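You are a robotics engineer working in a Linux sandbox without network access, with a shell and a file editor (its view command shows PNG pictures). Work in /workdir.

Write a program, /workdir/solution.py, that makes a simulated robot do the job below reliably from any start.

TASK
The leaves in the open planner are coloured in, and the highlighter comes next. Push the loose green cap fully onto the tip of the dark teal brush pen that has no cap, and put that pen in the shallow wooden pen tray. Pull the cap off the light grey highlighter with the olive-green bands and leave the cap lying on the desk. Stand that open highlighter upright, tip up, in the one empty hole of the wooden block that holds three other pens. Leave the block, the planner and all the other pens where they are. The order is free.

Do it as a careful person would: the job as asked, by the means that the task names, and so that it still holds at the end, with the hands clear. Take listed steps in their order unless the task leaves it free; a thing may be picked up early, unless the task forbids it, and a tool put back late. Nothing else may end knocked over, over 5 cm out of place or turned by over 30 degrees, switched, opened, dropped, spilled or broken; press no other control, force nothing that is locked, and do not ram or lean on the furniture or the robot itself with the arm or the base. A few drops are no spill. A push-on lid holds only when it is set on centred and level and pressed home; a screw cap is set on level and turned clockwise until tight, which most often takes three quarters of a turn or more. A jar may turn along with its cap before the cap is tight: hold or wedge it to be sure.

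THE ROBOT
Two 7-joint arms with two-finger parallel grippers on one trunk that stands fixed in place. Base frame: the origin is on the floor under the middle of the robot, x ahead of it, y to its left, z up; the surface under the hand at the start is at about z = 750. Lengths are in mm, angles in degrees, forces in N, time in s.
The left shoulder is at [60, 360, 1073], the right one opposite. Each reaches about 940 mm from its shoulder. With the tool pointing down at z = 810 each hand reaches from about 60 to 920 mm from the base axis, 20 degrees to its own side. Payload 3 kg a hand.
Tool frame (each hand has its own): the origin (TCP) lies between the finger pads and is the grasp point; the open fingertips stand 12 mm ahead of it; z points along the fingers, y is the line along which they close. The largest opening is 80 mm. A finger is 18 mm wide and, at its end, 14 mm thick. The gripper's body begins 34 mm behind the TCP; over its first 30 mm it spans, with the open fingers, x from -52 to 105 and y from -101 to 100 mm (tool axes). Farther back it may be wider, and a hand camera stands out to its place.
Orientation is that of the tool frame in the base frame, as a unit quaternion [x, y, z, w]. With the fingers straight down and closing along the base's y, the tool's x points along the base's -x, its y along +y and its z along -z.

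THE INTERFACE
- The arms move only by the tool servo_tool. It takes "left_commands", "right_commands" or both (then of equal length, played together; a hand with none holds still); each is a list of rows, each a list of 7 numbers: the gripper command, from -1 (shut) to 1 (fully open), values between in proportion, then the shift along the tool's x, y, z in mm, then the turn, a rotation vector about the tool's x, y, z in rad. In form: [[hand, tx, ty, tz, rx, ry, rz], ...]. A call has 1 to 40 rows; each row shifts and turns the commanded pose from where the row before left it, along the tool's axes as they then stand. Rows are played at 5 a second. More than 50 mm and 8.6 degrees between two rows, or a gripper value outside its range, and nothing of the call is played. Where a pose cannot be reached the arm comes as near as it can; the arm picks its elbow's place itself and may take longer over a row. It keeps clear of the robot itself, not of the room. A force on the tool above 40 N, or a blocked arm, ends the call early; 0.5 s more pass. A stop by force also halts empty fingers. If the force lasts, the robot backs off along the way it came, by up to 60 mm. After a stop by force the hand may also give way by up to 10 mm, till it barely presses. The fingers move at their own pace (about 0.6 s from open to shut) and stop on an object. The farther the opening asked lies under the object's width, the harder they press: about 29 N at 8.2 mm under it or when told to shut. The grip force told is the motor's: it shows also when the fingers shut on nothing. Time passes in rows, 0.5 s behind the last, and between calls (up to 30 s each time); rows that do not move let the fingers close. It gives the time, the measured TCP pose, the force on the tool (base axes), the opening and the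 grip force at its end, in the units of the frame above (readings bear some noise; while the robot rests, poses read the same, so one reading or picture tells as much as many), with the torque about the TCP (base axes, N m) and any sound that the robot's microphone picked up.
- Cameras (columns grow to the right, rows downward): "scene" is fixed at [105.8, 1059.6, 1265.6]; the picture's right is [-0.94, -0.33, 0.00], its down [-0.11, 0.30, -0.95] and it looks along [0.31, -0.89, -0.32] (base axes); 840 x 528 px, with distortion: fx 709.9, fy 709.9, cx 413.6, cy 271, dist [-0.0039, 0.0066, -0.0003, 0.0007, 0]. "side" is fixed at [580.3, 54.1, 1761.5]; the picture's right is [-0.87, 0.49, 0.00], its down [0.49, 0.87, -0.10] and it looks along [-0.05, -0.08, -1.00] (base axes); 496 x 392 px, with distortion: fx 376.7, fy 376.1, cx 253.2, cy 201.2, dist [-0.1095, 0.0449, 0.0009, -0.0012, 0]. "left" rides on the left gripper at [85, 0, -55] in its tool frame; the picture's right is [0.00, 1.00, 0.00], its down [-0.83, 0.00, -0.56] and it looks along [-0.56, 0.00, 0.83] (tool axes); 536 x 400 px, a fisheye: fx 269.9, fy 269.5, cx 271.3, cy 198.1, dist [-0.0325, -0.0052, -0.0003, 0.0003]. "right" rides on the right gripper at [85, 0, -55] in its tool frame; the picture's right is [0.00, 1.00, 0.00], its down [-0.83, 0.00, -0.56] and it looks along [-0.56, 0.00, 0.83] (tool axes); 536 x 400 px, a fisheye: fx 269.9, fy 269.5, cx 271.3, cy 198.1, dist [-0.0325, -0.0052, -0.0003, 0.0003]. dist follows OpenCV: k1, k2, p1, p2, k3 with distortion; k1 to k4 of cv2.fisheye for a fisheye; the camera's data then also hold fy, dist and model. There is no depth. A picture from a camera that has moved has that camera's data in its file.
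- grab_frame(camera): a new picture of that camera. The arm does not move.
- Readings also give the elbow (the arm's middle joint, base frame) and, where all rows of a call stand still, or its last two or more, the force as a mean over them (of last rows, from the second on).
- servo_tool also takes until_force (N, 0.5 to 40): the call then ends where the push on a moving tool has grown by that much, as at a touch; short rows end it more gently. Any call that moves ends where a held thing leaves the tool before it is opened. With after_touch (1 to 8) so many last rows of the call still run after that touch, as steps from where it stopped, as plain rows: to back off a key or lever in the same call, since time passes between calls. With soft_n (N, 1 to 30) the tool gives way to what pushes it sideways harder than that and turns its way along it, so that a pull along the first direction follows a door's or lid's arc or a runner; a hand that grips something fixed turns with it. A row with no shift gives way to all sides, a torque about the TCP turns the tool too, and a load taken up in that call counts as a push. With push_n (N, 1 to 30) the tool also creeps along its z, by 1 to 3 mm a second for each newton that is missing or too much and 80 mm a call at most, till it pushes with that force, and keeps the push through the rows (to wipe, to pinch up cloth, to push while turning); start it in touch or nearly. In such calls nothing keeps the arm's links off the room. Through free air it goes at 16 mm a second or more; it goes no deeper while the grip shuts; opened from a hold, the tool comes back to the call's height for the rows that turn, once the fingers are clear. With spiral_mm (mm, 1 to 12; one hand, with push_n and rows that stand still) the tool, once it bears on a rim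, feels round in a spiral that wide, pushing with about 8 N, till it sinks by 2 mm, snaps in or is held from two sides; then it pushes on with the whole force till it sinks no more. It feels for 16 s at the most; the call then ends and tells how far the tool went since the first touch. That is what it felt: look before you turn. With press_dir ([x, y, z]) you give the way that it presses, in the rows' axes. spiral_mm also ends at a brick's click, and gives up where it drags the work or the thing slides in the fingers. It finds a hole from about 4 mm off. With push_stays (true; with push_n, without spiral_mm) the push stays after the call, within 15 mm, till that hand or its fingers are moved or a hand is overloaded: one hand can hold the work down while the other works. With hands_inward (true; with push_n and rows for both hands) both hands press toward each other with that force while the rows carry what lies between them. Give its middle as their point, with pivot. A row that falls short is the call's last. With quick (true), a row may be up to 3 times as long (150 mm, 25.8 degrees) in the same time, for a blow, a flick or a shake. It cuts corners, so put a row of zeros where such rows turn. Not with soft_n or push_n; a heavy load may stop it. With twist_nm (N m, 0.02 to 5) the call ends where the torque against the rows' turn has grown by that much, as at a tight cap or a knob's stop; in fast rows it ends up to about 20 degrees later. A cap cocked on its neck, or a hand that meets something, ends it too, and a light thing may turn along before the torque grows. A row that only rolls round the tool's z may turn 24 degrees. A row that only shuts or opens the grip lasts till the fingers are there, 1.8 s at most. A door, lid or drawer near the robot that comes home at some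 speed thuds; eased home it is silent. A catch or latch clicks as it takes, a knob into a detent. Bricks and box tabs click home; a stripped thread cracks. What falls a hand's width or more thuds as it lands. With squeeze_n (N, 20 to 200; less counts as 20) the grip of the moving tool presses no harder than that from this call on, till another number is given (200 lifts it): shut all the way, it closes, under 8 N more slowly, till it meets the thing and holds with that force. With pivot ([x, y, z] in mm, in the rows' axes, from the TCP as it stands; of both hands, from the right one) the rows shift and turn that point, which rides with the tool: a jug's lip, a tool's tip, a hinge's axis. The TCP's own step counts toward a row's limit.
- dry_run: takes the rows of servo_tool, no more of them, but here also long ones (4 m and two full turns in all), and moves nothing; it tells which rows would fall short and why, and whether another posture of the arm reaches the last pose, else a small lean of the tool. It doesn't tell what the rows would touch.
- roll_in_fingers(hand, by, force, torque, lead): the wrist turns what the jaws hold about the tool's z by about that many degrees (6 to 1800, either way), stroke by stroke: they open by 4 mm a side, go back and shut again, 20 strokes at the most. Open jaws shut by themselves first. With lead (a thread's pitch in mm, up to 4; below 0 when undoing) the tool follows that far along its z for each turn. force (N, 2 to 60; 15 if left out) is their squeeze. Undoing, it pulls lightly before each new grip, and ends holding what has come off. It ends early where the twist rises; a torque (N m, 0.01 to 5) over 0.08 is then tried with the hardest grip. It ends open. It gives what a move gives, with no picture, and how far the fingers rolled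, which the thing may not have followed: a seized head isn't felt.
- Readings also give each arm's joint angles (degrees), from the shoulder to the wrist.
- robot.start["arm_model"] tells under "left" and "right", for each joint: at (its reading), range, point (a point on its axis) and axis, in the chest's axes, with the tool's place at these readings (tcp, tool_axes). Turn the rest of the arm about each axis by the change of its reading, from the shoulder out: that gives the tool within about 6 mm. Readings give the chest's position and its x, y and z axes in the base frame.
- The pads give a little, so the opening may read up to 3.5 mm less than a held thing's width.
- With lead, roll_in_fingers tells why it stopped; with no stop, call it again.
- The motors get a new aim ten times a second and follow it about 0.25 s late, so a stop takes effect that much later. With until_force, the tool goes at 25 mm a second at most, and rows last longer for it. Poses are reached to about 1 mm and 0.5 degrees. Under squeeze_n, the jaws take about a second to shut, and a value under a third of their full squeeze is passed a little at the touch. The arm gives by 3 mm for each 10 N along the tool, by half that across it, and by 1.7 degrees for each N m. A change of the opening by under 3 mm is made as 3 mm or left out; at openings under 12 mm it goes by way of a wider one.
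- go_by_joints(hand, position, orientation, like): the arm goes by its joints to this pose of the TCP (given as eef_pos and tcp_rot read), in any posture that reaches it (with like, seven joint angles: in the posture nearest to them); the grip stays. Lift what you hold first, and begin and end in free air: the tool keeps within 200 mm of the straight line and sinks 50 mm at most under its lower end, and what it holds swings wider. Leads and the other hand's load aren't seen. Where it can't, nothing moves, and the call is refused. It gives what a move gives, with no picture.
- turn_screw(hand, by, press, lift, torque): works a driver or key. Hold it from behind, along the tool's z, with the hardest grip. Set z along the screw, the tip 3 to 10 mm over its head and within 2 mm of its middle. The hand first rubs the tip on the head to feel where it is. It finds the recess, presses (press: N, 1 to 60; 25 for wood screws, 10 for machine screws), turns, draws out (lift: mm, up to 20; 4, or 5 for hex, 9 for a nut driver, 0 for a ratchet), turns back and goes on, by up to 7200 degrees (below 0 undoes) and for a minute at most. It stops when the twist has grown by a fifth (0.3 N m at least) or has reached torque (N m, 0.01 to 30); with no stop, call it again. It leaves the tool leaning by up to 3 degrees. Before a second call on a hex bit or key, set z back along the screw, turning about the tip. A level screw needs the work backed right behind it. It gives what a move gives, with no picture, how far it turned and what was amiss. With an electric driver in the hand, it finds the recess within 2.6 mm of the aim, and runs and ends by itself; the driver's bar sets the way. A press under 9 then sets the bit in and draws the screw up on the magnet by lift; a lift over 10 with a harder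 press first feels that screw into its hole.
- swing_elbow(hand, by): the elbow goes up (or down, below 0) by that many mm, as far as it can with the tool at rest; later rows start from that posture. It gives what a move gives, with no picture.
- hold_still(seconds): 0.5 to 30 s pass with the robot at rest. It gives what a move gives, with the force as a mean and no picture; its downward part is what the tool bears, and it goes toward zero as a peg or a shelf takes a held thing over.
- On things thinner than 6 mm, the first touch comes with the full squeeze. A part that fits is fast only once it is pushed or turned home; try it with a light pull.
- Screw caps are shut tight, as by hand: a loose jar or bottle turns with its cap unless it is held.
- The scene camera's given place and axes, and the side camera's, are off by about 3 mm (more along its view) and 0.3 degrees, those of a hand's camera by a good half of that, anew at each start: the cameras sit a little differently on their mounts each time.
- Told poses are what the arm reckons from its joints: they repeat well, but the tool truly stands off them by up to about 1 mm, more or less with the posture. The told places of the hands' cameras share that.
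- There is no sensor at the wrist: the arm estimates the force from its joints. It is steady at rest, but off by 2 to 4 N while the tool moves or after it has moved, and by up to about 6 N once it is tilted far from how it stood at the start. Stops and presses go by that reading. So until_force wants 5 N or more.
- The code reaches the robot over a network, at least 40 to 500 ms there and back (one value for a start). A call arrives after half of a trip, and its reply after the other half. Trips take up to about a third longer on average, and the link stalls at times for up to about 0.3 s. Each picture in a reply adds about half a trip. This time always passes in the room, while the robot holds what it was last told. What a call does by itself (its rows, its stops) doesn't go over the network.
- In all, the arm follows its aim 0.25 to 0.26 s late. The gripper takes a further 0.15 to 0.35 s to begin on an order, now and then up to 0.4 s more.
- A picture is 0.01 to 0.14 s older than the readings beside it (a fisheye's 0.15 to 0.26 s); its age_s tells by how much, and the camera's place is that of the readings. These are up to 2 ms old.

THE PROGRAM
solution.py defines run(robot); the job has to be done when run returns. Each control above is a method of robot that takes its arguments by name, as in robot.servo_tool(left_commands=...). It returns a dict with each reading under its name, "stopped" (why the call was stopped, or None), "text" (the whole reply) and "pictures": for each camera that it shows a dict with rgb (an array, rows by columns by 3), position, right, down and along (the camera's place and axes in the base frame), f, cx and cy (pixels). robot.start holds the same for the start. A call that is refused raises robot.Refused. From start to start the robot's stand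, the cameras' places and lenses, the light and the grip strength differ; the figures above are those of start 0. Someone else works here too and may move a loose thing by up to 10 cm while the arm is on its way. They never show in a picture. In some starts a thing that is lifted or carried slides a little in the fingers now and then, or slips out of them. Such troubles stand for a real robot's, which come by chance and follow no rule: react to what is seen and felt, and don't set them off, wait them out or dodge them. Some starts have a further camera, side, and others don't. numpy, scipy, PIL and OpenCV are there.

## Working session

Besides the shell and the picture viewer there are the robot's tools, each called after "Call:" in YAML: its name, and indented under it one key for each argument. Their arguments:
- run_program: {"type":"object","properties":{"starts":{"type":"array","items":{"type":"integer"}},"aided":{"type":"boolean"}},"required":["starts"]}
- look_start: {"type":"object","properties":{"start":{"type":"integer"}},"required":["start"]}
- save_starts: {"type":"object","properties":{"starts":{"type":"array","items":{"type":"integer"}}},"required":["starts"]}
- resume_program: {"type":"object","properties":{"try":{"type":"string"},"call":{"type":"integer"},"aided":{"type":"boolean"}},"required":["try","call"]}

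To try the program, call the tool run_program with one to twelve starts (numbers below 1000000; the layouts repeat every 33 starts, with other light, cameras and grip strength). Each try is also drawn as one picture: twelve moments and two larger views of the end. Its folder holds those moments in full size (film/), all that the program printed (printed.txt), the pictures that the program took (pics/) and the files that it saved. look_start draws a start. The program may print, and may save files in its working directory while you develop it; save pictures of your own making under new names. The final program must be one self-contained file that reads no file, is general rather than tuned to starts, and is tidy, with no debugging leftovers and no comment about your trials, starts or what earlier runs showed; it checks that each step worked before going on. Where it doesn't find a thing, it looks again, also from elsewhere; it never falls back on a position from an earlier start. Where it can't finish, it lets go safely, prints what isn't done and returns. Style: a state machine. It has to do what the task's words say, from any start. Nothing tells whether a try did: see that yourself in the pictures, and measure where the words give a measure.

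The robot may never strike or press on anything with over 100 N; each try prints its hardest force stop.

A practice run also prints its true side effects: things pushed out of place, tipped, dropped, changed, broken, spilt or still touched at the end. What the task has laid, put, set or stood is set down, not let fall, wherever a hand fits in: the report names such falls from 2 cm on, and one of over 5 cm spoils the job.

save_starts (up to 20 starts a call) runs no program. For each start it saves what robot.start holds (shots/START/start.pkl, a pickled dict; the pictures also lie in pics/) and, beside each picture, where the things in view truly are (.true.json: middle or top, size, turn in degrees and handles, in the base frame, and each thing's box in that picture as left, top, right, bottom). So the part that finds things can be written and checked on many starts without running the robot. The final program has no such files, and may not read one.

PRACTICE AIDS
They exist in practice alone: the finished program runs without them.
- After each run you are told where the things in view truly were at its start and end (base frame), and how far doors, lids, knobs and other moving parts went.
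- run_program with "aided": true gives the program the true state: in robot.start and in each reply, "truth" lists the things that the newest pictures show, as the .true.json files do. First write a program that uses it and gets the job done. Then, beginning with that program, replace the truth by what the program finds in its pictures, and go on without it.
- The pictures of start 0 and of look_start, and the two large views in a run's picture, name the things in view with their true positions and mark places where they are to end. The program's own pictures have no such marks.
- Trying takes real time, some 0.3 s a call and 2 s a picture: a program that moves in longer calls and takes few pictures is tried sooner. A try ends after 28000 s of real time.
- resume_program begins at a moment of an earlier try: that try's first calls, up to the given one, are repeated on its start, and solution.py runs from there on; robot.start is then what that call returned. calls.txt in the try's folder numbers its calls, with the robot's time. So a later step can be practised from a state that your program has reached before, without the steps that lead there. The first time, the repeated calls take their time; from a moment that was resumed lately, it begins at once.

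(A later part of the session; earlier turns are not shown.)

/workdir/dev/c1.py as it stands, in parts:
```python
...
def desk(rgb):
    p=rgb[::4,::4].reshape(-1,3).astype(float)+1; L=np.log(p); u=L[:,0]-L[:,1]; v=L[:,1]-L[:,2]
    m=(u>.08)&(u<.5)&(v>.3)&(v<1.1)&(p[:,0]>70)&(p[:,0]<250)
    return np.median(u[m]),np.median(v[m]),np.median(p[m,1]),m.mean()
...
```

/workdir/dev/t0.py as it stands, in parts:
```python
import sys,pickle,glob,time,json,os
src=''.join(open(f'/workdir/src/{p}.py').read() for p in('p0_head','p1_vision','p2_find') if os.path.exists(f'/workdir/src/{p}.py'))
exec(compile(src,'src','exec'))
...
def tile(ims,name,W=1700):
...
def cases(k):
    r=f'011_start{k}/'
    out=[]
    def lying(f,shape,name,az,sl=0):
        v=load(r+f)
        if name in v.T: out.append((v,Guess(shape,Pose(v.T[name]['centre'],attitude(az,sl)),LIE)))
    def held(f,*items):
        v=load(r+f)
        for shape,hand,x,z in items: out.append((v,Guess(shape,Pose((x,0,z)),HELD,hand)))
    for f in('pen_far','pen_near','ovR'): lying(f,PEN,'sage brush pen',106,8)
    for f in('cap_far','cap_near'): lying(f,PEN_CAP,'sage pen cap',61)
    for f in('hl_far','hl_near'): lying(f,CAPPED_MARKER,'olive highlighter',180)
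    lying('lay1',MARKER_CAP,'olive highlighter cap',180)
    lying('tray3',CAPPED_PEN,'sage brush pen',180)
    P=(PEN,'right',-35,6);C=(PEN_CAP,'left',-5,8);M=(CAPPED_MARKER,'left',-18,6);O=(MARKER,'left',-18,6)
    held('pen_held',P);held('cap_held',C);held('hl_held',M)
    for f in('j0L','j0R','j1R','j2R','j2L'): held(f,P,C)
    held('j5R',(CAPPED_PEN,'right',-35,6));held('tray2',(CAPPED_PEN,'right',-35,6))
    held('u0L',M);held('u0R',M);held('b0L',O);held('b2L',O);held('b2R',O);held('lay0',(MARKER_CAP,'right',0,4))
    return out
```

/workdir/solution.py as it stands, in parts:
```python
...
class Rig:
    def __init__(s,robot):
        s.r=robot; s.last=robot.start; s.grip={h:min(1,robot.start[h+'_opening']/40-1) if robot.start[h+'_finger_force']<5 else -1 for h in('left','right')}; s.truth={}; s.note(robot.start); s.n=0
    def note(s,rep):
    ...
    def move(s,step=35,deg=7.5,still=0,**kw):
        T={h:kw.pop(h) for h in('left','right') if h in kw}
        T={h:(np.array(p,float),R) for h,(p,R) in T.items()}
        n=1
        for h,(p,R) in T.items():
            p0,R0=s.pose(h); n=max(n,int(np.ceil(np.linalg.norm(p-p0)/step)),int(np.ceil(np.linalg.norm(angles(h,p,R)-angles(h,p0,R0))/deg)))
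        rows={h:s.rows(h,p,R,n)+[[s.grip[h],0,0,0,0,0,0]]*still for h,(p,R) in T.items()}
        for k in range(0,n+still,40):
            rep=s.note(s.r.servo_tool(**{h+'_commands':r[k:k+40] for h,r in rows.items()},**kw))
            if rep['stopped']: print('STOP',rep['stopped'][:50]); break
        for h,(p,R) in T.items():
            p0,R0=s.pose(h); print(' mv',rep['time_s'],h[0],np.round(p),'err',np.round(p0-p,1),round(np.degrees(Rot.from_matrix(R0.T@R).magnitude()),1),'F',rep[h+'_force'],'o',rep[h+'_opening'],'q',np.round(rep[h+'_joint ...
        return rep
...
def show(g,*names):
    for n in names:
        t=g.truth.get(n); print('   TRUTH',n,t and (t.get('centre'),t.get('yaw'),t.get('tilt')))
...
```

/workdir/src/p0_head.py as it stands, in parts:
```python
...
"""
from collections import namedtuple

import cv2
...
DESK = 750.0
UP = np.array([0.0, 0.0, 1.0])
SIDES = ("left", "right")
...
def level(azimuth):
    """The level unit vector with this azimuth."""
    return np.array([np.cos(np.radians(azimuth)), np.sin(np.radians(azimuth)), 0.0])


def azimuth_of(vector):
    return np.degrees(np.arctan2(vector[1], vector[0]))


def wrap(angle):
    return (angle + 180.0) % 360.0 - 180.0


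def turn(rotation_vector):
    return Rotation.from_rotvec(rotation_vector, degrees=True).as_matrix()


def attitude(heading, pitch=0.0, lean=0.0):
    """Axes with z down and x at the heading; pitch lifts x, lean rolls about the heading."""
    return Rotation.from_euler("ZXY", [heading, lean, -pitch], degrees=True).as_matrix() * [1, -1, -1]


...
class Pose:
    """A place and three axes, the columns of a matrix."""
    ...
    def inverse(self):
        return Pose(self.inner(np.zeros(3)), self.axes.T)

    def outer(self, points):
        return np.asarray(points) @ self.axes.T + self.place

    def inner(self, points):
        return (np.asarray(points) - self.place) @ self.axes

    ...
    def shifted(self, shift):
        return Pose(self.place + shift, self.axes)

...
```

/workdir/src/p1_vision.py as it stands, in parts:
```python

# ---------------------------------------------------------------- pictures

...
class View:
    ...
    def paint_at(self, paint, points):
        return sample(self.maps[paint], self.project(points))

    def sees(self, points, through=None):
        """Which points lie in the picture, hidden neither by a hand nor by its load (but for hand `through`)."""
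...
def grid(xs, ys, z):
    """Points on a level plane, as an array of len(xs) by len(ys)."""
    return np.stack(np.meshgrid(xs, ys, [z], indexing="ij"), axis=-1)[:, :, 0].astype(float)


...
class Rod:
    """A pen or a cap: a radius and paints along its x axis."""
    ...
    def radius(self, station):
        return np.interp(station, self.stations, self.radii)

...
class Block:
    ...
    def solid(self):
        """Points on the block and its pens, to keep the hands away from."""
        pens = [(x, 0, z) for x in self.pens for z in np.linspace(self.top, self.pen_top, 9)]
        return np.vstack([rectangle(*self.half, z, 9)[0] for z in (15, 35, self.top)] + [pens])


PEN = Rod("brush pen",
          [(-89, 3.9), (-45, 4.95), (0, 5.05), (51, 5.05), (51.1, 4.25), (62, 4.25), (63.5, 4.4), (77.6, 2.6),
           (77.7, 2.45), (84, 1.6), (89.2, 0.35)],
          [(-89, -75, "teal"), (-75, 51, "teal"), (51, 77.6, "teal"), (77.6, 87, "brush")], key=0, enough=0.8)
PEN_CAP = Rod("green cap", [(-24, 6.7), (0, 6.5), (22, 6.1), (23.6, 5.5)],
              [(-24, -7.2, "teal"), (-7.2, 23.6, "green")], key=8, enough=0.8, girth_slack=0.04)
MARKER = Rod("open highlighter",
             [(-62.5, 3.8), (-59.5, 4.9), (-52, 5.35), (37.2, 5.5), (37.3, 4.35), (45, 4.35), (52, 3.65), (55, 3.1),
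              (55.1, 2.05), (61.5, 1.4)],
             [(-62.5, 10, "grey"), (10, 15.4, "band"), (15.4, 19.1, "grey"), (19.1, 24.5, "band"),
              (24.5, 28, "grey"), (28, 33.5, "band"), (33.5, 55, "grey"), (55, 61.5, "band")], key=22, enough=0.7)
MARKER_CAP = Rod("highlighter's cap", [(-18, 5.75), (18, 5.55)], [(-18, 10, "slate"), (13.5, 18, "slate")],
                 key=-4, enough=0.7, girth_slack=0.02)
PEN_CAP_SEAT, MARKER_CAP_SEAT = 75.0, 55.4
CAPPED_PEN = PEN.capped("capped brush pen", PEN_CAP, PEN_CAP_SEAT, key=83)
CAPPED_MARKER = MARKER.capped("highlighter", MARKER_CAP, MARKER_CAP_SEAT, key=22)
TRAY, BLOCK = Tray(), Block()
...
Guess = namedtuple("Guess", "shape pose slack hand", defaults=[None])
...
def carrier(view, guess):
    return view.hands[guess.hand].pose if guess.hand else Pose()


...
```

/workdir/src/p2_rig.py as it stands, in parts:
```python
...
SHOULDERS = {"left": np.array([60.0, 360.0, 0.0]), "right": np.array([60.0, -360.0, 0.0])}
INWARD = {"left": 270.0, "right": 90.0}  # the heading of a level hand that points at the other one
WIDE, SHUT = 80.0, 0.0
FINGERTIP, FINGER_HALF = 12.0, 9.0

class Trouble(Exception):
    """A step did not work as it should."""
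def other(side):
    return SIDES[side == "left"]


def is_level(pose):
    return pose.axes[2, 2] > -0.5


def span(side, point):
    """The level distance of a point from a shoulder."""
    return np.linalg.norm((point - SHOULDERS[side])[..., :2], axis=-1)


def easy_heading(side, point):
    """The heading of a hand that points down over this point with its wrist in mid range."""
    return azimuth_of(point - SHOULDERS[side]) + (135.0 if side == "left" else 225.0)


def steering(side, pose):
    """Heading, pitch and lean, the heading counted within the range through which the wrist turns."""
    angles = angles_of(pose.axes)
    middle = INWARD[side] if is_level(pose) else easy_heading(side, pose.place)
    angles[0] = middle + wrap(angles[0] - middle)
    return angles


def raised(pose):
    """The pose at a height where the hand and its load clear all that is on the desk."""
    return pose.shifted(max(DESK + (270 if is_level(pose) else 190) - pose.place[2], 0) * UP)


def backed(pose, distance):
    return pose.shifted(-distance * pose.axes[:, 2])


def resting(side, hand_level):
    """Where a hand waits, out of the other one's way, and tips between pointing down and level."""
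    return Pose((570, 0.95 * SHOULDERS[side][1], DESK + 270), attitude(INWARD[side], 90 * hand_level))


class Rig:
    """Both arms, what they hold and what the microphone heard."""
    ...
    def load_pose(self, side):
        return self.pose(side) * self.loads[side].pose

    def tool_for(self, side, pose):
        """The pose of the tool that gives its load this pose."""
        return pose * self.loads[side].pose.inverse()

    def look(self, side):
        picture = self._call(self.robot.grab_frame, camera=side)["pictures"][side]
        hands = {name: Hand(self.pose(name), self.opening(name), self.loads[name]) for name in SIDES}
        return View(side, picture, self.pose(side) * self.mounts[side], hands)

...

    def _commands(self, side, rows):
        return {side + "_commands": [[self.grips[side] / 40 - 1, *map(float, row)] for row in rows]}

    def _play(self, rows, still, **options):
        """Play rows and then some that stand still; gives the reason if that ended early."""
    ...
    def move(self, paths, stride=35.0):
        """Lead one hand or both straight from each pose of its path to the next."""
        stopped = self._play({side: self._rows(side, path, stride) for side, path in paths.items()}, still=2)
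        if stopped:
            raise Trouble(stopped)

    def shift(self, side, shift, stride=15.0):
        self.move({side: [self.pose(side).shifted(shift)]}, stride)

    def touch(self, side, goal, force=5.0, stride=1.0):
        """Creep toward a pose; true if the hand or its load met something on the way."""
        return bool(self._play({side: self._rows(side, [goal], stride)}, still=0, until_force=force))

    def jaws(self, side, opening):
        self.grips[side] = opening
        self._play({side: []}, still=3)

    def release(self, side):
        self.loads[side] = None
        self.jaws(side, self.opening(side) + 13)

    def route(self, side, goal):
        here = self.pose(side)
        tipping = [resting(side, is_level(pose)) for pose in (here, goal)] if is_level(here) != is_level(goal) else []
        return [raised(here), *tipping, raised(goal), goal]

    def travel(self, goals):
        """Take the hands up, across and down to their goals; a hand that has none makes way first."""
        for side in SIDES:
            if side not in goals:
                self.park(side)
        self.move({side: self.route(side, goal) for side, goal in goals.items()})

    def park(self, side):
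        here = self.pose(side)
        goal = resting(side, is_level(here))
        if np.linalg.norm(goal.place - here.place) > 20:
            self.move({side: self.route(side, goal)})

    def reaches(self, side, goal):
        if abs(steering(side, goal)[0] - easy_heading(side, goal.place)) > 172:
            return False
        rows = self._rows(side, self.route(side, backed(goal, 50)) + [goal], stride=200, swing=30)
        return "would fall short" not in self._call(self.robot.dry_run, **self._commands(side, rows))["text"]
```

View /workdir/view/a.png

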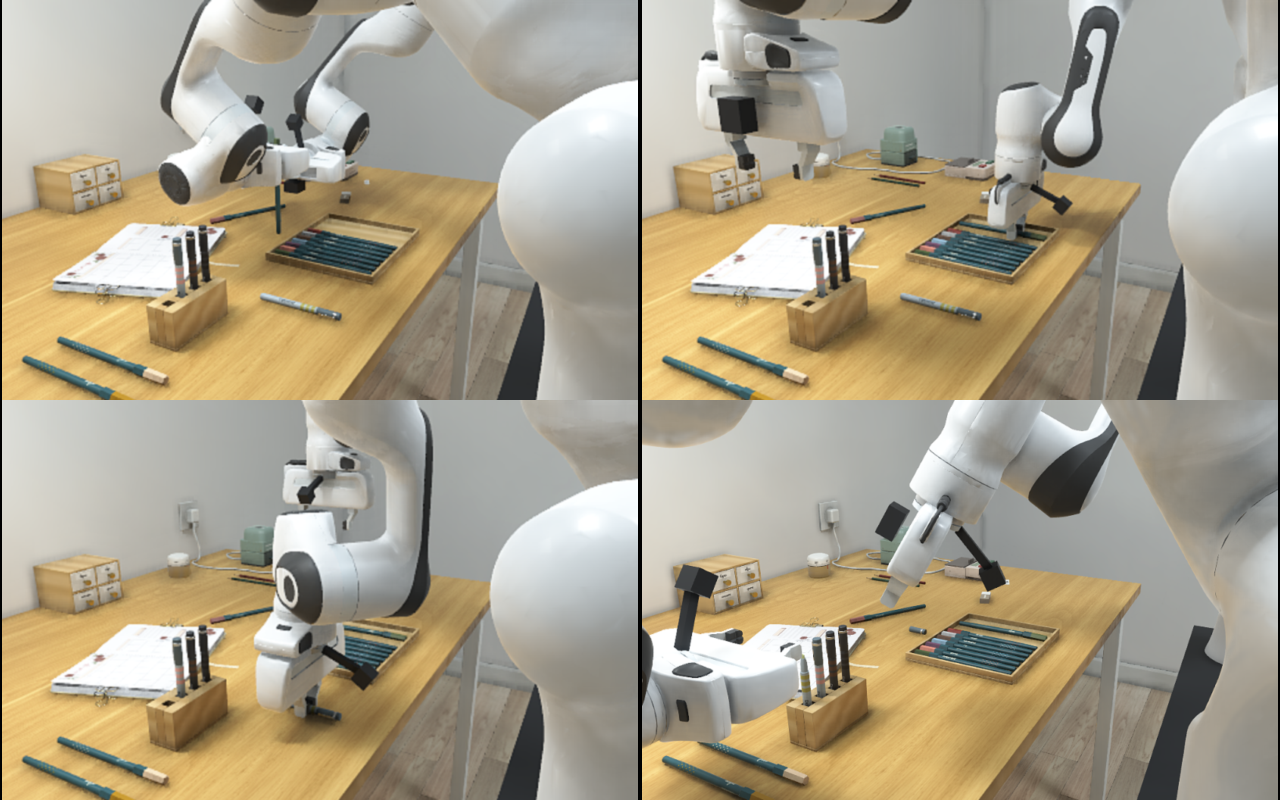

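```bash
cd /workdir && python3 - <<'E'
import re
p='src/p0_head.py'; s=open(p).read()
s=s.replace("from collections import namedtuple\n","from collections import Counter, namedtuple\nfrom functools import partial\nfrom itertools import product\n")
open(p,'w').write(s)
p='src/p2_rig.py'; s=open(p).read()
s=s.replace('''def raised(pose):
    """The pose at a height where the hand and its load clear all that is on the desk."""
    return pose.shifted(max(DESK + (270 if is_level(pose) else 190) - pose.place[2], 0) * UP)
''','''def raised(side, pose):
    """The pose well within reach, at a height where the hand and its load clear all that is on the desk."""
    rise = max(DESK + (270 if is_level(pose) else 190) - pose.place[2], 0)
    beyond = max(span(side, pose.place) - EASY_SPAN, 0)
    return pose.shifted(rise * UP - beyond * level(azimuth_of(pose.place - SHOULDERS[side])))
''')
s=s.replace("WIDE, SHUT = 80.0, 0.0\n","EASY_SPAN = 780.0\nWIDE, SHUT = 80.0, 0.0\n")
s=s.replace("[raised(here), *tipping, raised(goal), goal]","[raised(side, here), *tipping, raised(side, goal), goal]")
s=s.replace("self._play({side: []}, still=3)","self._play({side: []}, still=4)")
s=s.replace("self.jaws(side, self.opening(side) + 13)","self.jaws(side, min(self.opening(side) + 13, WIDE))")
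open(p,'w').write(s)
E
cat > src/p3_job.py <<'E'


# ---------------------------------------------------------------- room to work in

WORKPLACE = np.array([630.0, -130.0, DESK])  # where the two hands, held level, meet with ease


def bare(view, points):
    return np.maximum(view.paint_at("wood", points), view.paint_at("pale", points)) > 0.4


class DeskMap:
    """Which patches round the workplace were bare when they were last seen."""

    grain, elbow_room = 3.0, 30.0

    def __init__(self):
        steps = np.arange(-240, 240, self.grain)
        self.cells = grid(WORKPLACE[0] + steps, WORKPLACE[1] + steps, DESK)
        self.bare = np.zeros(self.cells.shape[:2], np.uint8)

    def update(self, view):
        seen = view.sees(self.cells) & (np.linalg.norm(self.cells - view.camera.place, axis=-1) < 420)
        self.bare[seen] = bare(view, self.cells)[seen]

    def spot(self, length, tray, block):
        """The middle and the direction of a bare strip that long, as near the workplace as can be."""
        free = np.pad(cv2.medianBlur(self.bare, 3)[1:-1, 1:-1], 1)
        cost = np.linalg.norm(self.cells - WORKPLACE, axis=-1)
        cost += 20 * np.maximum(np.maximum(*(span(side, self.cells) for side in SIDES)) - EASY_SPAN, 0)
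        if tray:
            free[(np.abs(tray.inner(self.cells)[..., :2]) < TRAY.half).all(axis=-1)] = 0
        if block:
            cost += 20 * np.maximum(220 - np.linalg.norm(self.cells - block.place, axis=-1), 0)
        room = self.grain * cv2.distanceTransform(free, cv2.DIST_L2, 5)
        reach = int(length / 2 / self.grain)
        choices = []
        for heading in (180, 160, 140, 120, 100):
            end = np.rint(reach * level(heading)[1::-1]).astype(int)
            strip = cv2.line(np.zeros((2 * reach + 1,) * 2, np.uint8), reach - end, reach + end, 1)
            total = cost + 20 * np.maximum(self.elbow_room - cv2.erode(room, strip), 0)
            choices.append((total.min(), Pose(self.cells.reshape(-1, 3)[total.argmin()], attitude(heading))))
        return min(choices, key=lambda choice: choice[0])[1]


def free_lane(views, tray):
    """Where, across the tray, the widest bare strip of its floor has its middle."""
    half_x, half_y = TRAY.half - TRAY.wall
    across = np.arange(-half_y + 2, half_y, 2.0)
    cells = tray.outer(grid(np.linspace(-0.8, 0.8, 17) * half_x, across, TRAY.floor))
    seen = sum(view.sees(cells).sum(axis=0) for view in views)
    clear = sum((view.sees(cells) & bare(view, cells)).sum(axis=0) for view in views)
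    taken = np.r_[-half_y, across[clear <= 0.5 * seen], half_y]
    widest = np.argmax(np.diff(taken))
    return taken[widest:widest + 2].mean()


def clears(tool, block):
    """Whether a hand can come to this pose along its fingers without meeting the block or its pens."""
    x, y, z = tool.inner(block.outer(BLOCK.solid())).T
    fingers = (np.abs(x) < 16) & (np.abs(y) < 45) & (z < 18)
    palm = (np.abs(x) < 44) & (np.abs(y) < 112) & (z < -22)
    camera = (x > -70) & (x < 120) & (np.abs(y) < np.where(z < -85, 65, 35)) & (z < -22)
    return not (fingers | palm | camera).any()


# ---------------------------------------------------------------- the job

# Which hand takes a thing, at which station, and between which stations the hold is fit for fine work.
Hold = namedtuple("Hold", "side station least most")
HOLDS = {
    PEN: Hold("right", 34, 22, 40),
    CAPPED_PEN: Hold("right", 34, 15, 42),
    PEN_CAP: Hold("left", 5, -6, 16),
    CAPPED_MARKER: Hold("left", 18, 6, 32),
    MARKER: Hold("left", 18, 6, 42),
    MARKER_CAP: Hold("right", 0, -15, 15),
}
HELD_SLACK, HELD_ENOUGH = (3, 0.8, 1.5, 0, 3, 0.5), 0.6
FACING = turn((180, 0, 0))  # from the axes of one level hand to those of the other

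# A step's state, what it needs in the hands, whether it is fine work, and what it needs on the desk.
Step = namedtuple("Step", "aim state loads fine fixtures")
STEPS = (
    Step("set the green cap on the brush pen", "mate", (PEN, PEN_CAP), True, ()),
    Step("push the green cap home", "press", (CAPPED_PEN,), True, ()),
    Step("lay the brush pen in the tray", "stow", (CAPPED_PEN,), False, (TRAY,)),
    Step("pull the cap off the highlighter", "uncap", (CAPPED_MARKER,), True, ()),
    Step("lay the highlighter's cap on the desk", "lay_cap", (MARKER_CAP,), False, ()),
    Step("stand the highlighter in the block", "stand", (MARKER,), True, (BLOCK,)),
    Step("take the hands clear", "withdraw", (), False, ()),
)
PATIENCE = 8  # troubles after which a step is given up

# Viewpoints of the left hand, which the right one mirrors: x, y, height over the desk and pitch.
VIEWPOINTS = (((540, 185, 250, 22), (720, 150, 220, 12)),
              ((450, 125, 220, 20), (600, 330, 230, 15), (740, 300, 200, 5), (660, 125, 210, 15)),
              ((450, 380, 240, 15), (560, 240, 240, 30), (730, 125, 200, -15), (700, 420, 210, 0)))


def held(shape, side, pose):
    return Guess(shape, pose, HELD_SLACK, side)


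def lying(pose):
    """Where a thing would lie that fell from this pose."""
    return Pose((*pose.place[:2], DESK + Rod.rest), turn(azimuth_of(pose.axes[:, 0]) * UP))


def is_handy(load):
    hold, station = HOLDS[load.shape], load.pose.inner(np.zeros(3))[0]
    return load.hand == hold.side and load.pose.axes[0, 0] > 0.985 and hold.least <= station <= hold.most


def grasps(shape, pose):
    """Ways to take a lying thing, the handiest first: the tool's pose with its fingertips on the ground."""
    direction = pose.axes[:, 0]
    along = attitude(azimuth_of(direction), np.degrees(np.arcsin(direction[2])))
    stations = (HOLDS[shape].station, 0.3 * shape.rear, 0.7 * shape.rear)
    for (tilt, lean), station, flip in product(((0, 0), (15, 0), (-15, 0), (0, 7), (0, -7), (30, 0), (-30, 0)),
                                               stations, (0, 180)):
        axes = along @ turn((0, 0, flip)) @ turn((lean, tilt, 0))
        corner = np.abs(along[:, 2] @ axes) @ (FINGER_HALF, 19, FINGERTIP)
        yield Pose(pose.along(station), axes).shifted((shape.radius(station) - corner) * along[:, 2])


class Job:
    """The state machine: each state does one thing, checks it and gives the next state."""

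    def __init__(self, robot):
        self.rig, self.desk = Rig(robot), DeskMap()
        # The things that are in no hand, each with its pose, or None while that is not known.
        self.places = dict.fromkeys((PEN, PEN_CAP, CAPPED_MARKER, TRAY, BLOCK))
        self.first_views, self.surveys = [], 0
        self.step, self.done = None, set()
        self.troubles, self.misses, self.bad_grasps = Counter(), Counter(), Counter()

    def run(self):
        state = self.choose
        while state:
            try:
                state = state()
            except Trouble as trouble:
                print(f"Trouble while trying to {self.step.aim}: {trouble}")
                self.troubles[self.step.state] += 1
                state = self.recover if self.is_open(STEPS[-1]) else None
        for step in STEPS:
            if step.state not in self.done:
                print("Not done:", step.aim)

    # ---- what to do next

    def is_open(self, step):
        there = [*self.places, *(load.shape for load in self.rig.loads.values() if load)]
        return (step.state not in self.done and self.troubles[step.state] < PATIENCE
                and all(shape in there for shape in step.loads))

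    def choose(self):
        steps = [step for step in STEPS if self.is_open(step)]
        if not steps:
            return None
        step = self.step = steps[0]
        for side, load in self.rig.loads.items():
            if load and (not any(load.shape in later.loads for later in steps)
                         or step.fine and load.shape in step.loads and not is_handy(load)):
                return partial(self.put_down, side)
        for shape in step.fixtures + step.loads:
            if shape in self.places and not self.places[shape]:
                return partial(self.survey, shape)
            if shape in self.places and shape in step.loads:
                return partial(self.fetch, shape)
        return getattr(self, step.state)

    def complete(self):
        self.done.add(self.step.state)
        return self.choose

    def recover(self):
        """Note what has fallen, open the empty hands and take both out of the way, the higher one first."""
        rig = self.rig
        self.places.update({shape: lying(pose) for shape, pose in rig.dropped.items()})
        rig.dropped.clear()
        for side in SIDES:
            if not rig.loads[side] and rig.grips[side] == SHUT:
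                rig.release(side)
        for side in sorted(SIDES, key=lambda side: -rig.pose(side).place[2]):
            rig.park(side)
        return self.choose

    # ---- finding things

    def best_sighting(self, views, shape):
        """The best sighting of a thing on the desk, at its known place or anywhere else; None if there is none."""
        enough = shape.enough - 0.03 * min(self.misses[shape], 3)
        found = [s for view in views for s in scan(view, shape) if s.score > enough and not self.is_other(s)]
        if self.places[shape]:
            found += [sight(view, Guess(shape, self.places[shape], shape.slack)) for view in views]
        return max((s for s in found if s.score > enough and s.share > 0.4), key=lambda s: s.score, default=None)

    def is_other(self, sighting):
        """What the job has made is not to be mistaken for a look-alike that lay there from the start."""
        guess = sighting.guess._replace(pose=sighting.pose)
        return guess.shape in (CAPPED_PEN, MARKER, MARKER_CAP) and any(
            s.share > 0.5 and s.score > sighting.score - 0.2 for s in (sight(view, guess) for view in self.first_views))

    def find(self, view, shape):
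        sighting = self.best_sighting([view], shape)
        self.places[shape] = sighting and sighting.pose
        if not sighting:
            self.misses[shape] += 1
            raise Trouble(f"the {shape.name} is not where it was")
        return sighting

    def overlook(self, side, point, heading):
        """A picture from above a point, the wrist as near that heading as it turns with ease."""
        easy = easy_heading(side, point)
        heading = easy + np.clip(wrap(heading - easy), -150, 150)
        pose = Pose(point - 20 * level(heading), attitude(heading, 12))
        self.rig.travel({side: raised(side, pose)})
        view = self.rig.look(side)
        self.desk.update(view)
        return view

    def survey(self, wanted):
        """Look the desk over for all that is missing, each time from other viewpoints."""
        rig, views = self.rig, []
        for x, y, height, pitch in VIEWPOINTS[self.surveys % len(VIEWPOINTS)]:
            rig.travel({side: Pose((x, np.copysign(y, SHOULDERS[side][1]), DESK + height), attitude(180, pitch))
                        for side in SIDES})
            views += [rig.look(side) for side in SIDES]
        self.surveys += 1
        self.first_views = self.first_views or views
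        for view in views:
            self.desk.update(view)
        for shape in [shape for shape, pose in self.places.items() if not pose]:
            sighting = self.best_sighting(views, shape)
            self.places[shape] = sighting and sighting.pose
            self.misses[shape] += not sighting
        if not self.places[wanted]:
            raise Trouble(f"the {wanted.name} is nowhere to be seen")
        return self.choose

    def spot(self, length=0.0):
        return self.desk.spot(length, self.places[TRAY], self.places[BLOCK])

    def sight_load(self, view, load):
        """A sighting of a held thing, which may have slid in the fingers; None if it does not show."""
        for wider in (1, 4):
            sighting = sight(view, load._replace(slack=load.slack * np.array([wider, 1, 1, 1, wider, 1])))
            if sighting.score > HELD_ENOUGH and sighting.share > 0.1:
                return sighting
        return None

    def inspect(self, side):
        """Measure with a hand's own camera how it holds its load; false if the picture does not tell."""
        load = self.rig.loads[side]
        sighting = self.sight_load(self.rig.look(side), load)
        if sighting:
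            self.rig.loads[side] = load._replace(pose=fuse([sighting])[load.shape])
        return bool(sighting)

    # ---- taking and laying

    def fetch(self, shape):
        rig, side = self.rig, HOLDS[shape].side
        if rig.opening(side) < WIDE - 5:
            rig.jaws(side, WIDE)
        pose = self.places[shape]
        pose = self.find(self.overlook(side, pose.place, azimuth_of(pose.axes[:, 0])), shape).pose
        index = self.plan_grasp(side, shape, pose)

        for distance, opening in ((60, WIDE), (28, 2 * shape.radii.max() + 12)):
            rig.grips[side] = opening
            goal = backed(list(grasps(shape, pose))[index], distance)
            rig.move({side: [raised(side, goal), goal] if opening == WIDE else [goal]}, stride=25)
            sighting = sight(rig.look(side), Guess(shape, pose, (4, 3, 8, 0, 4, 3)))
            if sighting.score < shape.enough - 0.15:
                raise Trouble(f"the {shape.name} does not show under the hand")
            pose = self.places[shape] = sighting.pose

        grasp = list(grasps(shape, pose))[index]
        rig.move({side: [backed(grasp, 13)]}, stride=10)
        grounded = rig.touch(side, backed(grasp, -3))
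        tool = rig.pose(side)
        in_hand = tool.inverse() * Pose(pose.place, attitude(azimuth_of(pose.axes[:, 0]),
                                                             np.degrees(np.arcsin(pose.axes[2, 0]))))
        in_hand.place[1] = 0
        if grounded:
            in_hand.place[2] += grasp.inner(tool.place)[2]
        rig.jaws(side, SHUT)
        width = 2 * shape.radius(pose.inner(tool.place)[0])
        if not width - 4 < rig.opening(side) < width + 3.5:
            self.bad_grasps[shape] += 1
            raise Trouble(f"the fingers did not close on the {shape.name} alone")
        del self.places[shape]
        rig.loads[side] = held(shape, side, in_hand)
        rig.move({side: [backed(tool, 45)]}, stride=12)
        self.inspect(side)
        return self.choose

    def plan_grasp(self, side, shape, pose):
        """The number of the handiest grasp that is free and in reach; after two failures, the next one."""
        block, passed = self.places[BLOCK], []
        for index, grasp in enumerate(grasps(shape, pose)):
            if (not block or clears(grasp, block)) and self.rig.reaches(side, grasp):
                passed.append(index)
                if len(passed) > self.bad_grasps[shape] // 2:
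                    break
        if not passed:
            raise Trouble(f"the {shape.name} is out of reach")
        return passed[-1]

    def tool_to_lay(self, side, ground):
        """The tool's pose for laying its load along a line on the ground, whichever way round is easier."""
        shape = self.rig.loads[side].shape
        middle = Pose((-(shape.rear + shape.front) / 2, 0, -shape.radii.max()))
        tools = [self.rig.tool_for(side, ground * Pose(axes=turn((0, 0, flip))) * middle) for flip in (0, 180)]
        return min(tools, key=lambda tool: abs(steering(side, tool)[0] - easy_heading(side, tool.place)))

    def lay(self, side, ground):
        """Lower the load till it or the fingers meet the ground, let go, and see where it lies."""
        rig, shape = self.rig, self.rig.loads[side].shape
        tool = self.tool_to_lay(side, ground)
        rig.move({side: [tool.shifted(14 * UP)]}, stride=15)
        if not rig.touch(side, tool.shifted(-8 * UP)):
            raise Trouble(f"the {shape.name} met no ground")
        pose = self.places[shape] = rig.load_pose(side)
        rig.release(side)
        rig.move({side: [backed(rig.pose(side), 40)]}, stride=15)
        rig.grips[side] = WIDE
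        return self.find(self.overlook(side, pose.place, steering(side, tool)[0]), shape)

    def lay_on_desk(self, side):
        rig, shape = self.rig, self.rig.loads[side].shape
        self.overlook(side, self.spot().place + (0, 60, 0), 180)
        self.inspect(side)
        ground = self.spot(shape.front - shape.rear)
        rig.travel({side: self.tool_to_lay(side, ground).shifted(50 * UP)})
        return self.lay(side, ground)

    def put_down(self, side):
        """Lay a load on the bare desk, to be taken again in a better hold or left there."""
        self.troubles[self.step.state] += 1
        self.lay_on_desk(side)
        return self.choose

    # ---- the brush pen

    def plant(self):
        """Stand the held brush pen on its rear end, so that the desk takes the push on the cap."""
        rig = self.rig
        upright = Pose(self.spot().place - PEN.rear * UP, attitude(INWARD["right"], 90))
        rig.travel({"right": rig.tool_for("right", upright.shifted(30 * UP)), "left": resting("left", True)})
        if not self.inspect("right"):
            raise Trouble("the brush pen does not show in the hand")
        if not is_handy(rig.loads["right"]):
            raise Trouble("the brush pen has slid in the fingers")
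        rig.move({"right": [rig.tool_for("right", upright.shifted(8 * UP))]}, stride=10)
        if not rig.touch("right", rig.tool_for("right", upright.shifted(-8 * UP))):
            raise Trouble("the brush pen did not meet the desk")

    def cap_tool(self, depth, aside=0.0):
        """The left tool's pose with the pen's tip that deep in the cap, and the cap that far toward its hand."""
        cap = self.rig.load_pose("right") * Pose((PEN.front - PEN_CAP.rear - depth, 0, aside), FACING)
        return self.rig.tool_for("left", cap)

    def cap_depth(self):
        return PEN.front - self.rig.load_pose("right").inner(self.rig.load_pose("left").along(PEN_CAP.rear))[0]

    def mate(self):
        rig = self.rig
        self.plant()
        rig.move({"left": rig.route("left", self.cap_tool(-30, 70))})
        loads, sightings = dict(rig.loads), []
        for depth, aside in ((-14, 25), (-6, 0)):
            rig.move({"left": [self.cap_tool(depth, aside)]}, stride=15)
            views = [rig.look(side) for side in SIDES]
            found = [self.sight_load(view, loads[side]) for view in views for side in SIDES]
            if not all(found[2:]):
                raise Trouble("the cap and the pen's tip do not show")
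            sightings += filter(None, found)
            poses = fuse(sightings)
            rig.loads.update({side: load._replace(pose=poses[load.shape]) for side, load in loads.items()})
            if not is_handy(rig.loads["left"]):
                raise Trouble("the cap has slid in the fingers")

        # The cameras tell least about the direction in which the hands face each other: feel along it.
        for aside in (0, 2.4, -2.4, 4.8, -4.8):
            rig.move({"left": [self.cap_tool(-4, aside)]}, stride=4)
            for depth in (7, 42):
                if rig.touch("left", self.cap_tool(depth, aside), force=6, stride=1.5):
                    break
            if self.cap_depth() > 19:
                rig.release("left")
                rig.loads["right"] = rig.loads["right"]._replace(shape=CAPPED_PEN)
                rig.shift("left", 45 * UP)
                return self.complete()
            rig.move({"left": [self.cap_tool(-4, aside)]}, stride=5)
        raise Trouble("the cap does not go onto the pen")

    def press(self):
        """Push on the cap's end with the side of the shut fingers till it snaps home."""
        rig = self.rig
        if rig.load_pose("right").along(PEN.rear)[2] > DESK + 10:
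            self.plant()
        top = rig.load_pose("right") * Pose((CAPPED_PEN.front + FINGER_HALF, 0, 1), FACING)
        if np.linalg.norm(rig.pose("left").place - top.place) > 60:
            rig.move({"left": rig.route("left", top.shifted(30 * UP))})
        rig.jaws("left", SHUT)
        rig.move({"left": [top.shifted(12 * UP)]}, stride=8)
        rig.sounds, firm = "", False
        if rig.touch("left", top.shifted(-5 * UP)):
            for force in (20, 28):
                firm = rig.touch("left", rig.pose("left").shifted(-28 * UP), force)
                if "snap" in rig.sounds:
                    break
        rig.move({"left": [top.shifted(30 * UP)]}, stride=10)
        rig.park("left")

        view, load = rig.look("right"), rig.loads["right"]
        capped, uncapped = (sight(view, load._replace(shape=shape)) for shape in (CAPPED_PEN, PEN))
        if uncapped.score > capped.score:
            rig.loads["right"] = load._replace(shape=PEN)
            self.places[PEN_CAP] = None
            self.done.discard("mate")
            raise Trouble("the cap has come off the pen")
        if not ("snap" in rig.sounds or firm):
            raise Trouble("the cap has not gone home")
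        return self.complete()

    def stow(self):
        rig, tray = self.rig, self.places[TRAY]
        far = self.find(self.overlook("right", tray.place, 180), TRAY)
        tray = far.pose
        lane = Pose((0, free_lane([far.view, *self.first_views], tray), TRAY.floor), FACING)
        rig.travel({"right": self.tool_to_lay("right", tray * lane).shifted(60 * UP)})

        view, load = rig.look("right"), rig.loads["right"]
        near, in_hand = sight(view, Guess(TRAY, tray, TRAY.slack)), self.sight_load(view, load)
        poses = fuse(list(filter(None, (far, near, in_hand))))
        rig.loads["right"] = load._replace(pose=poses.get(CAPPED_PEN, load.pose))
        tray = self.places[TRAY] = poses[TRAY]

        pen = self.lay("right", tray * lane).pose
        ends = tray.inner([pen.along(CAPPED_PEN.rear), pen.along(CAPPED_PEN.front)])
        if (np.abs(ends[:, :2]) > TRAY.half).any():
            raise Trouble("the brush pen does not lie inside the tray")
        return self.complete()

    # ---- the highlighter

    def uncap(self):
        """Hold the highlighter upright with one hand and pull its cap straight up with the other."""
        rig = self.rig
        upright = Pose(self.spot().place + 108 * UP, attitude(INWARD["left"], 90))
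        at_cap = Pose((MARKER_CAP_SEAT, 0, 5), FACING)
        rig.grips["right"] = 32
        rig.travel({"left": rig.tool_for("left", upright), "right": resting("right", True)})
        rig.move({"right": rig.route("right", backed(upright * at_cap, 50))})
        load = rig.loads["left"]
        sightings = [self.sight_load(rig.look(side), load) for side in SIDES]
        if not any(sightings):
            raise Trouble("the highlighter does not show in the hand")
        load = rig.loads["left"] = load._replace(pose=fuse(list(filter(None, sightings)))[CAPPED_MARKER])
        if not is_handy(load):
            raise Trouble("the highlighter has slid in the fingers")

        marker = rig.load_pose("left")
        rig.move({"right": [marker * at_cap]}, stride=12)
        rig.jaws("right", SHUT)
        if not 8 < rig.opening("right") < 17:
            raise Trouble("the fingers did not close on the highlighter's cap")
        in_right = rig.pose("right").inverse() * marker * Pose(axes=FACING)
        rig.sounds = ""
        try:
            rig.shift("right", 14 * marker.axes[:, 0], stride=1.5)
            rig.shift("right", 30 * marker.axes[:, 0], stride=8)
        finally:
            self.sort_out(load, in_right)
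        if "uncap" not in self.done:
            raise Trouble("the cap is still on the highlighter")
        return self.choose

    def sort_out(self, load, in_right):
        """After the pull: tell by the sound, the jaws and a picture what each hand has now."""
        rig = self.rig
        in_left, in_grip = bool(rig.loads["left"]), rig.opening("right") > 4
        seen = load if in_left else held(CAPPED_MARKER, "right", in_right)
        view = rig.look(seen.hand)
        still_capped = sight(view, seen).score > max(sight(view, seen._replace(shape=MARKER)).score, HELD_ENOUGH)
        if still_capped and "pop" not in rig.sounds:
            if not in_left:
                rig.dropped.clear()
                rig.loads["right"] = seen
            return
        self.done.add("uncap")
        if in_left:
            rig.loads["left"] = load._replace(shape=MARKER)
        else:
            rig.dropped[MARKER] = rig.dropped.pop(CAPPED_MARKER)
        cap = in_right * Pose((MARKER_CAP_SEAT, 0, 0))
        if in_grip:
            rig.loads["right"] = held(MARKER_CAP, "right", cap)
        else:
            rig.dropped[MARKER_CAP] = rig.pose("right") * cap

    def lay_cap(self):
        if abs(self.lay_on_desk("right").pose.place[2] - DESK - 6) > 15:
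            raise Trouble("the highlighter's cap does not lie on the desk")
        return self.complete()

    def marker_tool(self, depth):
        """The left tool's pose with the highlighter's rear end that deep in the block's empty hole."""
        marker = Pose(BLOCK.hole - (depth + MARKER.rear) * UP, attitude(180, 90))
        return self.rig.tool_for("left", self.places[BLOCK] * marker)

    def stand(self):
        """Lower the highlighter into the empty hole while the right hand's camera watches from the side."""
        rig = self.rig
        watch = Pose(BLOCK.hole - 125 * level(-65) + 165 * UP, attitude(115, -30))
        rig.travel({"right": self.places[BLOCK] * watch, "left": resting("left", True)})
        sightings = [self.find(rig.look("right"), BLOCK)]
        rig.move({"right": [self.places[BLOCK] * watch]})
        load = rig.loads["left"]
        for depth in (-45, -7):
            rig.move({"left": rig.route("left", self.marker_tool(depth))[-2 if depth < -7 else -1:]}, stride=20)
            views = [rig.look(side) for side in SIDES]
            block = sight(views[1], Guess(BLOCK, self.places[BLOCK], BLOCK.slack))
            found = [self.sight_load(view, load) for view in views]
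            if block.score < BLOCK.enough - 0.2 or not any(found):
                raise Trouble("the highlighter and the hole do not show")
            sightings += filter(None, [block, *found])
            poses = fuse(sightings)
            self.places[BLOCK], rig.loads["left"] = poses[BLOCK], load._replace(pose=poses[MARKER])
            if not is_handy(rig.loads["left"]):
                raise Trouble("the highlighter has slid in the fingers")

        rig.move({"left": [self.marker_tool(-5)]}, stride=4)
        if not rig.touch("left", self.marker_tool(6)):
            rig.touch("left", self.marker_tool(BLOCK.depth + 5), stride=1.5)
        marker = rig.load_pose("left")
        if marker.along(MARKER.rear)[2] > DESK + BLOCK.top - BLOCK.depth + 10:
            rig.move({"left": [self.marker_tool(-20)]}, stride=8)
            raise Trouble("the highlighter does not go into the hole")
        rig.release("left")
        rig.move({"left": [backed(rig.pose("left"), 60)]}, stride=15)
        if sight(rig.look("right"), Guess(MARKER.beyond(-6), marker, (3, 3, 3, 0, 3, 3))).score < HELD_ENOUGH:
            self.places[MARKER] = None
            raise Trouble("the highlighter does not show in the hole")
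        return self.complete()

    def withdraw(self):
        for side in SIDES:
            self.rig.park(side)
        return self.complete()


def run(robot):
    Job(robot).run()
E
cat > dev/hook.py <<'E'


# ======================= development hook (not part of the final program)
import pickle as _pk, traceback as _tb, time as _tm
np.set_printoptions(precision=1, suppress=True, linewidth=200)
_N = [0]; _T = {}; _R = [None]; _CALLS = [0]
def _t():
    return "%5.1f c%d" % (_R[0].reading.get("time_s", 0), _CALLS[0])
def _pp(p):
    return "%s az%.0f el%.0f" % (p.place, azimuth_of(p.axes[:, 0]), np.degrees(np.arcsin(np.clip(p.axes[2, 0], -1, 1))))
_call0 = Rig._call
def _call(self, control, **kw):
    _CALLS[0] += 1
    r = _call0(self, control, **kw)
    t = r.get("truth") or []
    _T["now"] = t["things"] if isinstance(t, dict) else t
    for l in r["text"].splitlines():
        if l.startswith("heard"): print("      ", l)
    if r.get("stopped"): print("      ", _t(), "STOP", r["stopped"][:170], [r[s + "_force"] for s in SIDES if s + "_commands" in kw])
    if "fall short" in r["text"]: print("      ", r["text"][r["text"].index("fall short") - 30:][:170])
    if r.get("pictures") and "camera" in kw:
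        _N[0] += 1
        pic = r["pictures"][kw["camera"]]
        _pk.dump(dict(pic=pic, cam=kw["camera"], truth=_T["now"], loads={s: l and (l.shape.name, l.pose.place, l.pose.axes) for s, l in self.loads.items()},
                      state={k: v for k, v in self.reading.items() if k not in ("pictures", "truth")}), open("v%02d.pkl" % _N[0], "wb"))
    return r
Rig._call = _call
_look0 = Rig.look
def _look(self, side):
    v = _look0(self, side); v.n = _N[0]; v.truth = {t["name"]: t for t in _T["now"]}
    return v
Rig.look = _look
_NAMES = {"brush pen": "sage brush pen", "capped brush pen": "sage brush pen", "green cap": "sage pen cap", "highlighter": "olive highlighter",
          "open highlighter": "olive highlighter", "highlighter's cap": "olive highlighter cap"}
_sight0, _scan0, _fuse0, _quiet = sight, scan, fuse, [0]
def _show(s, tag):
    placed = carrier(s.view, s.guess) * s.pose
    t = s.view.truth.get(_NAMES.get(s.guess.shape.name))
    print("    %s v%02d%s %-17s %.2f/%.1f %s%s" % (tag, s.view.n, s.view.side[0], s.guess.shape.name + ("*" if s.guess.hand else ""), s.score, s.share, _pp(s.pose),
          " err%s" % (placed.place - t["centre"]) if t else ""))
def sight(view, guess, wider=1.0):
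    _quiet[0] += 1; s = _sight0(view, guess, wider); _quiet[0] -= 1
    if not _quiet[0]: _show(s, "see ")
    return s
def scan(view, shape, count=3):
    _quiet[0] += 1; found = _scan0(view, shape, count); _quiet[0] -= 1
    for s in found[:2]:
        if s.score > shape.enough - 0.15: _show(s, "scan")
    return found
def fuse(sightings, cameras_err=True):
    out = _fuse0(sightings, cameras_err)
    if not _quiet[0]:
        for shape, pose in out.items():
            s = [s for s in sightings if s.guess.shape is shape][-1]; t = s.view.truth.get(_NAMES.get(shape.name))
            print("    fuse", shape.name, _pp(pose), " err%s" % ((carrier(s.view, s.guess) * pose).place - t["centre"]) if t else "")
    return out
_touch0, _jaws0, _move0 = Rig.touch, Rig.jaws, Rig.move
def _touch(self, side, goal, force=5.0, stride=1.0):
    r = _touch0(self, side, goal, force, stride); print("   ", _t(), "touch", side, r, "at", self.pose(side).place, "off", self.pose(side).place - goal.place); return r
def _jaws(self, side, opening):
    _jaws0(self, side, opening); print("   ", _t(), "jaws", side, round(opening), self.opening(side), self.reading[side + "_finger_force"])
def _move(self, paths, stride=35.0):
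    _move0(self, paths, stride)
    for side, path in paths.items():
        e = self.pose(side).place - path[-1].place; a = np.degrees(Rotation.from_matrix(self.pose(side).axes.T @ path[-1].axes).magnitude())
        if np.linalg.norm(e) > 2.5 or a > 1.2: print("   ", _t(), "MOVE ERR", side, path[-1].place, e, round(a, 1), self.reading[side + "_joint angles"])
Rig.touch, Rig.jaws, Rig.move = _touch, _jaws, _move
def _wrap(name):
    f = getattr(Job, name)
    def g(self, *a):
        print(_t(), name.upper(), *[getattr(x, "name", x) for x in a]); return f(self, *a)
    setattr(Job, name, g)
for _n in "recover survey fetch put_down mate press stow uncap lay_cap stand withdraw".split(): _wrap(_n)
_spot0 = Job.spot
def _spot(self, length=0.0):
    p = _spot0(self, length); print("    spot", length, _pp(p)); return p
Job.spot = _spot
def run(robot):
    job = Job(robot); _R[0] = job.rig
    try: job.run()
    except Exception: print(_tb.format_exc())
    print(" " * 2200)
    print("END", _t(), dict(job.troubles), sorted(job.done))
E
cat > dev/build.sh <<'E'
#!/bin/bash
cd /workdir; cat src/p0_head.py src/p1_vision.py src/p2_rig.py src/p3_job.py > solution.py
[ "$1" = final ] || cat dev/hook.py $2 >> solution.py
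python3 -m pyflakes solution.py 2>/dev/null; python3 -c "import ast;ast.parse(open('solution.py').read())"; wc -l solution.py
E
chmod +x dev/build.sh; dev/build.sh dev
sed -i "s/for p in('p0_head','p1_vision','p2_find')/for p in('p0_head','p1_vision','p2_rig','p3_job')/" dev/t0.py
cd dev && cat > t13.py <<'E'
from t0 import *
ims=[]
for k in (11,12,13,14,15,16,18,33):
    V=[load(f'012_start{k}/{f}') for f in('s1L','s1R','s2L','s2R')]
    m=DeskMap()
    for v in V: m.update(v)
    tray=scan(V[1],TRAY)[0].pose; block=scan(V[0],BLOCK)[0].pose
    im=cv2.cvtColor(m.bare*200,cv2.COLOR_GRAY2BGR); out=[]
    t=time.time()
    for L,c in((180,(255,0,0)),(40,(0,150,0)),(0,(0,0,255))):
        p=m.spot(L,tray,block); e=[((p.along(s*L/2)-m.cells[0,0])/3)[1::-1].astype(int) for s in(-1,1)]
        cv2.line(im,e[0],e[1],c,2); out.append((p.place[:2],round(azimuth_of(p.axes[:,0]))))
    print(k,out,tray.place,free_lane(V,tray),free_lane(V[1:2],tray),round(azimuth_of(tray.axes[:,0])),time.time()-t)
    ims.append(cv2.resize(im,None,fx=2.5,fy=2.5,interpolation=0))
tile(ims,'a')
E
python3 t13.py
```

```text
1324 solution.py
11 [(array([ 630., -130.]), 120), (array([ 630., -130.]), 180), (array([ 630., -130.]), 180)] [ 449.28 -151.39  749.49] 73.0 71.0 180 0.0623013973236084
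12 [(array([ 645., -130.]), 100), (array([ 633., -130.]), 100), (array([ 630., -130.]), 180)] [ 497.89 -154.64  748.46] 72.0 71.0 180 0.05837368965148926
13 [(array([ 627., -130.]), 120), (array([ 630., -130.]), 180), (array([ 630., -130.]), 180)] [ 448.85 -197.97  750.5 ] 73.0 72.0 180 0.05492734909057617
14 [(array([ 630., -130.]), 100), (array([ 630., -130.]), 180), (array([ 630., -130.]), 180)] [ 454.22 -150.34  749.52] 75.0 71.0 180 0.05490899085998535
15 [(array([ 630., -154.]), 120), (array([ 630., -130.]), 180), (array([ 630., -130.]), 180)] [ 450.67 -202.47  747.95] 72.0 71.0 180 0.055086612701416016
16 [(array([ 630., -130.]), 120), (array([ 630., -130.]), 180), (array([ 630., -130.]), 180)] [ 451.87 -150.28  749.36] -75.0 -71.0 0 0.052527666091918945
18 [(array([ 630., -130.]), 120), (array([ 630., -130.]), 180), (array([ 630., -130.]), 180)] [ 449.95 -148.48  747.56] 78.0 72.0 179 0.05331826210021973
33 [(array([ 648., -130.]), 100), (array([ 636., -130.]), 100), (array([ 633., -130.]), 180)] [ 499.1  -152.72  745.74] 71.0 71.0 180 0.06053638458251953
```

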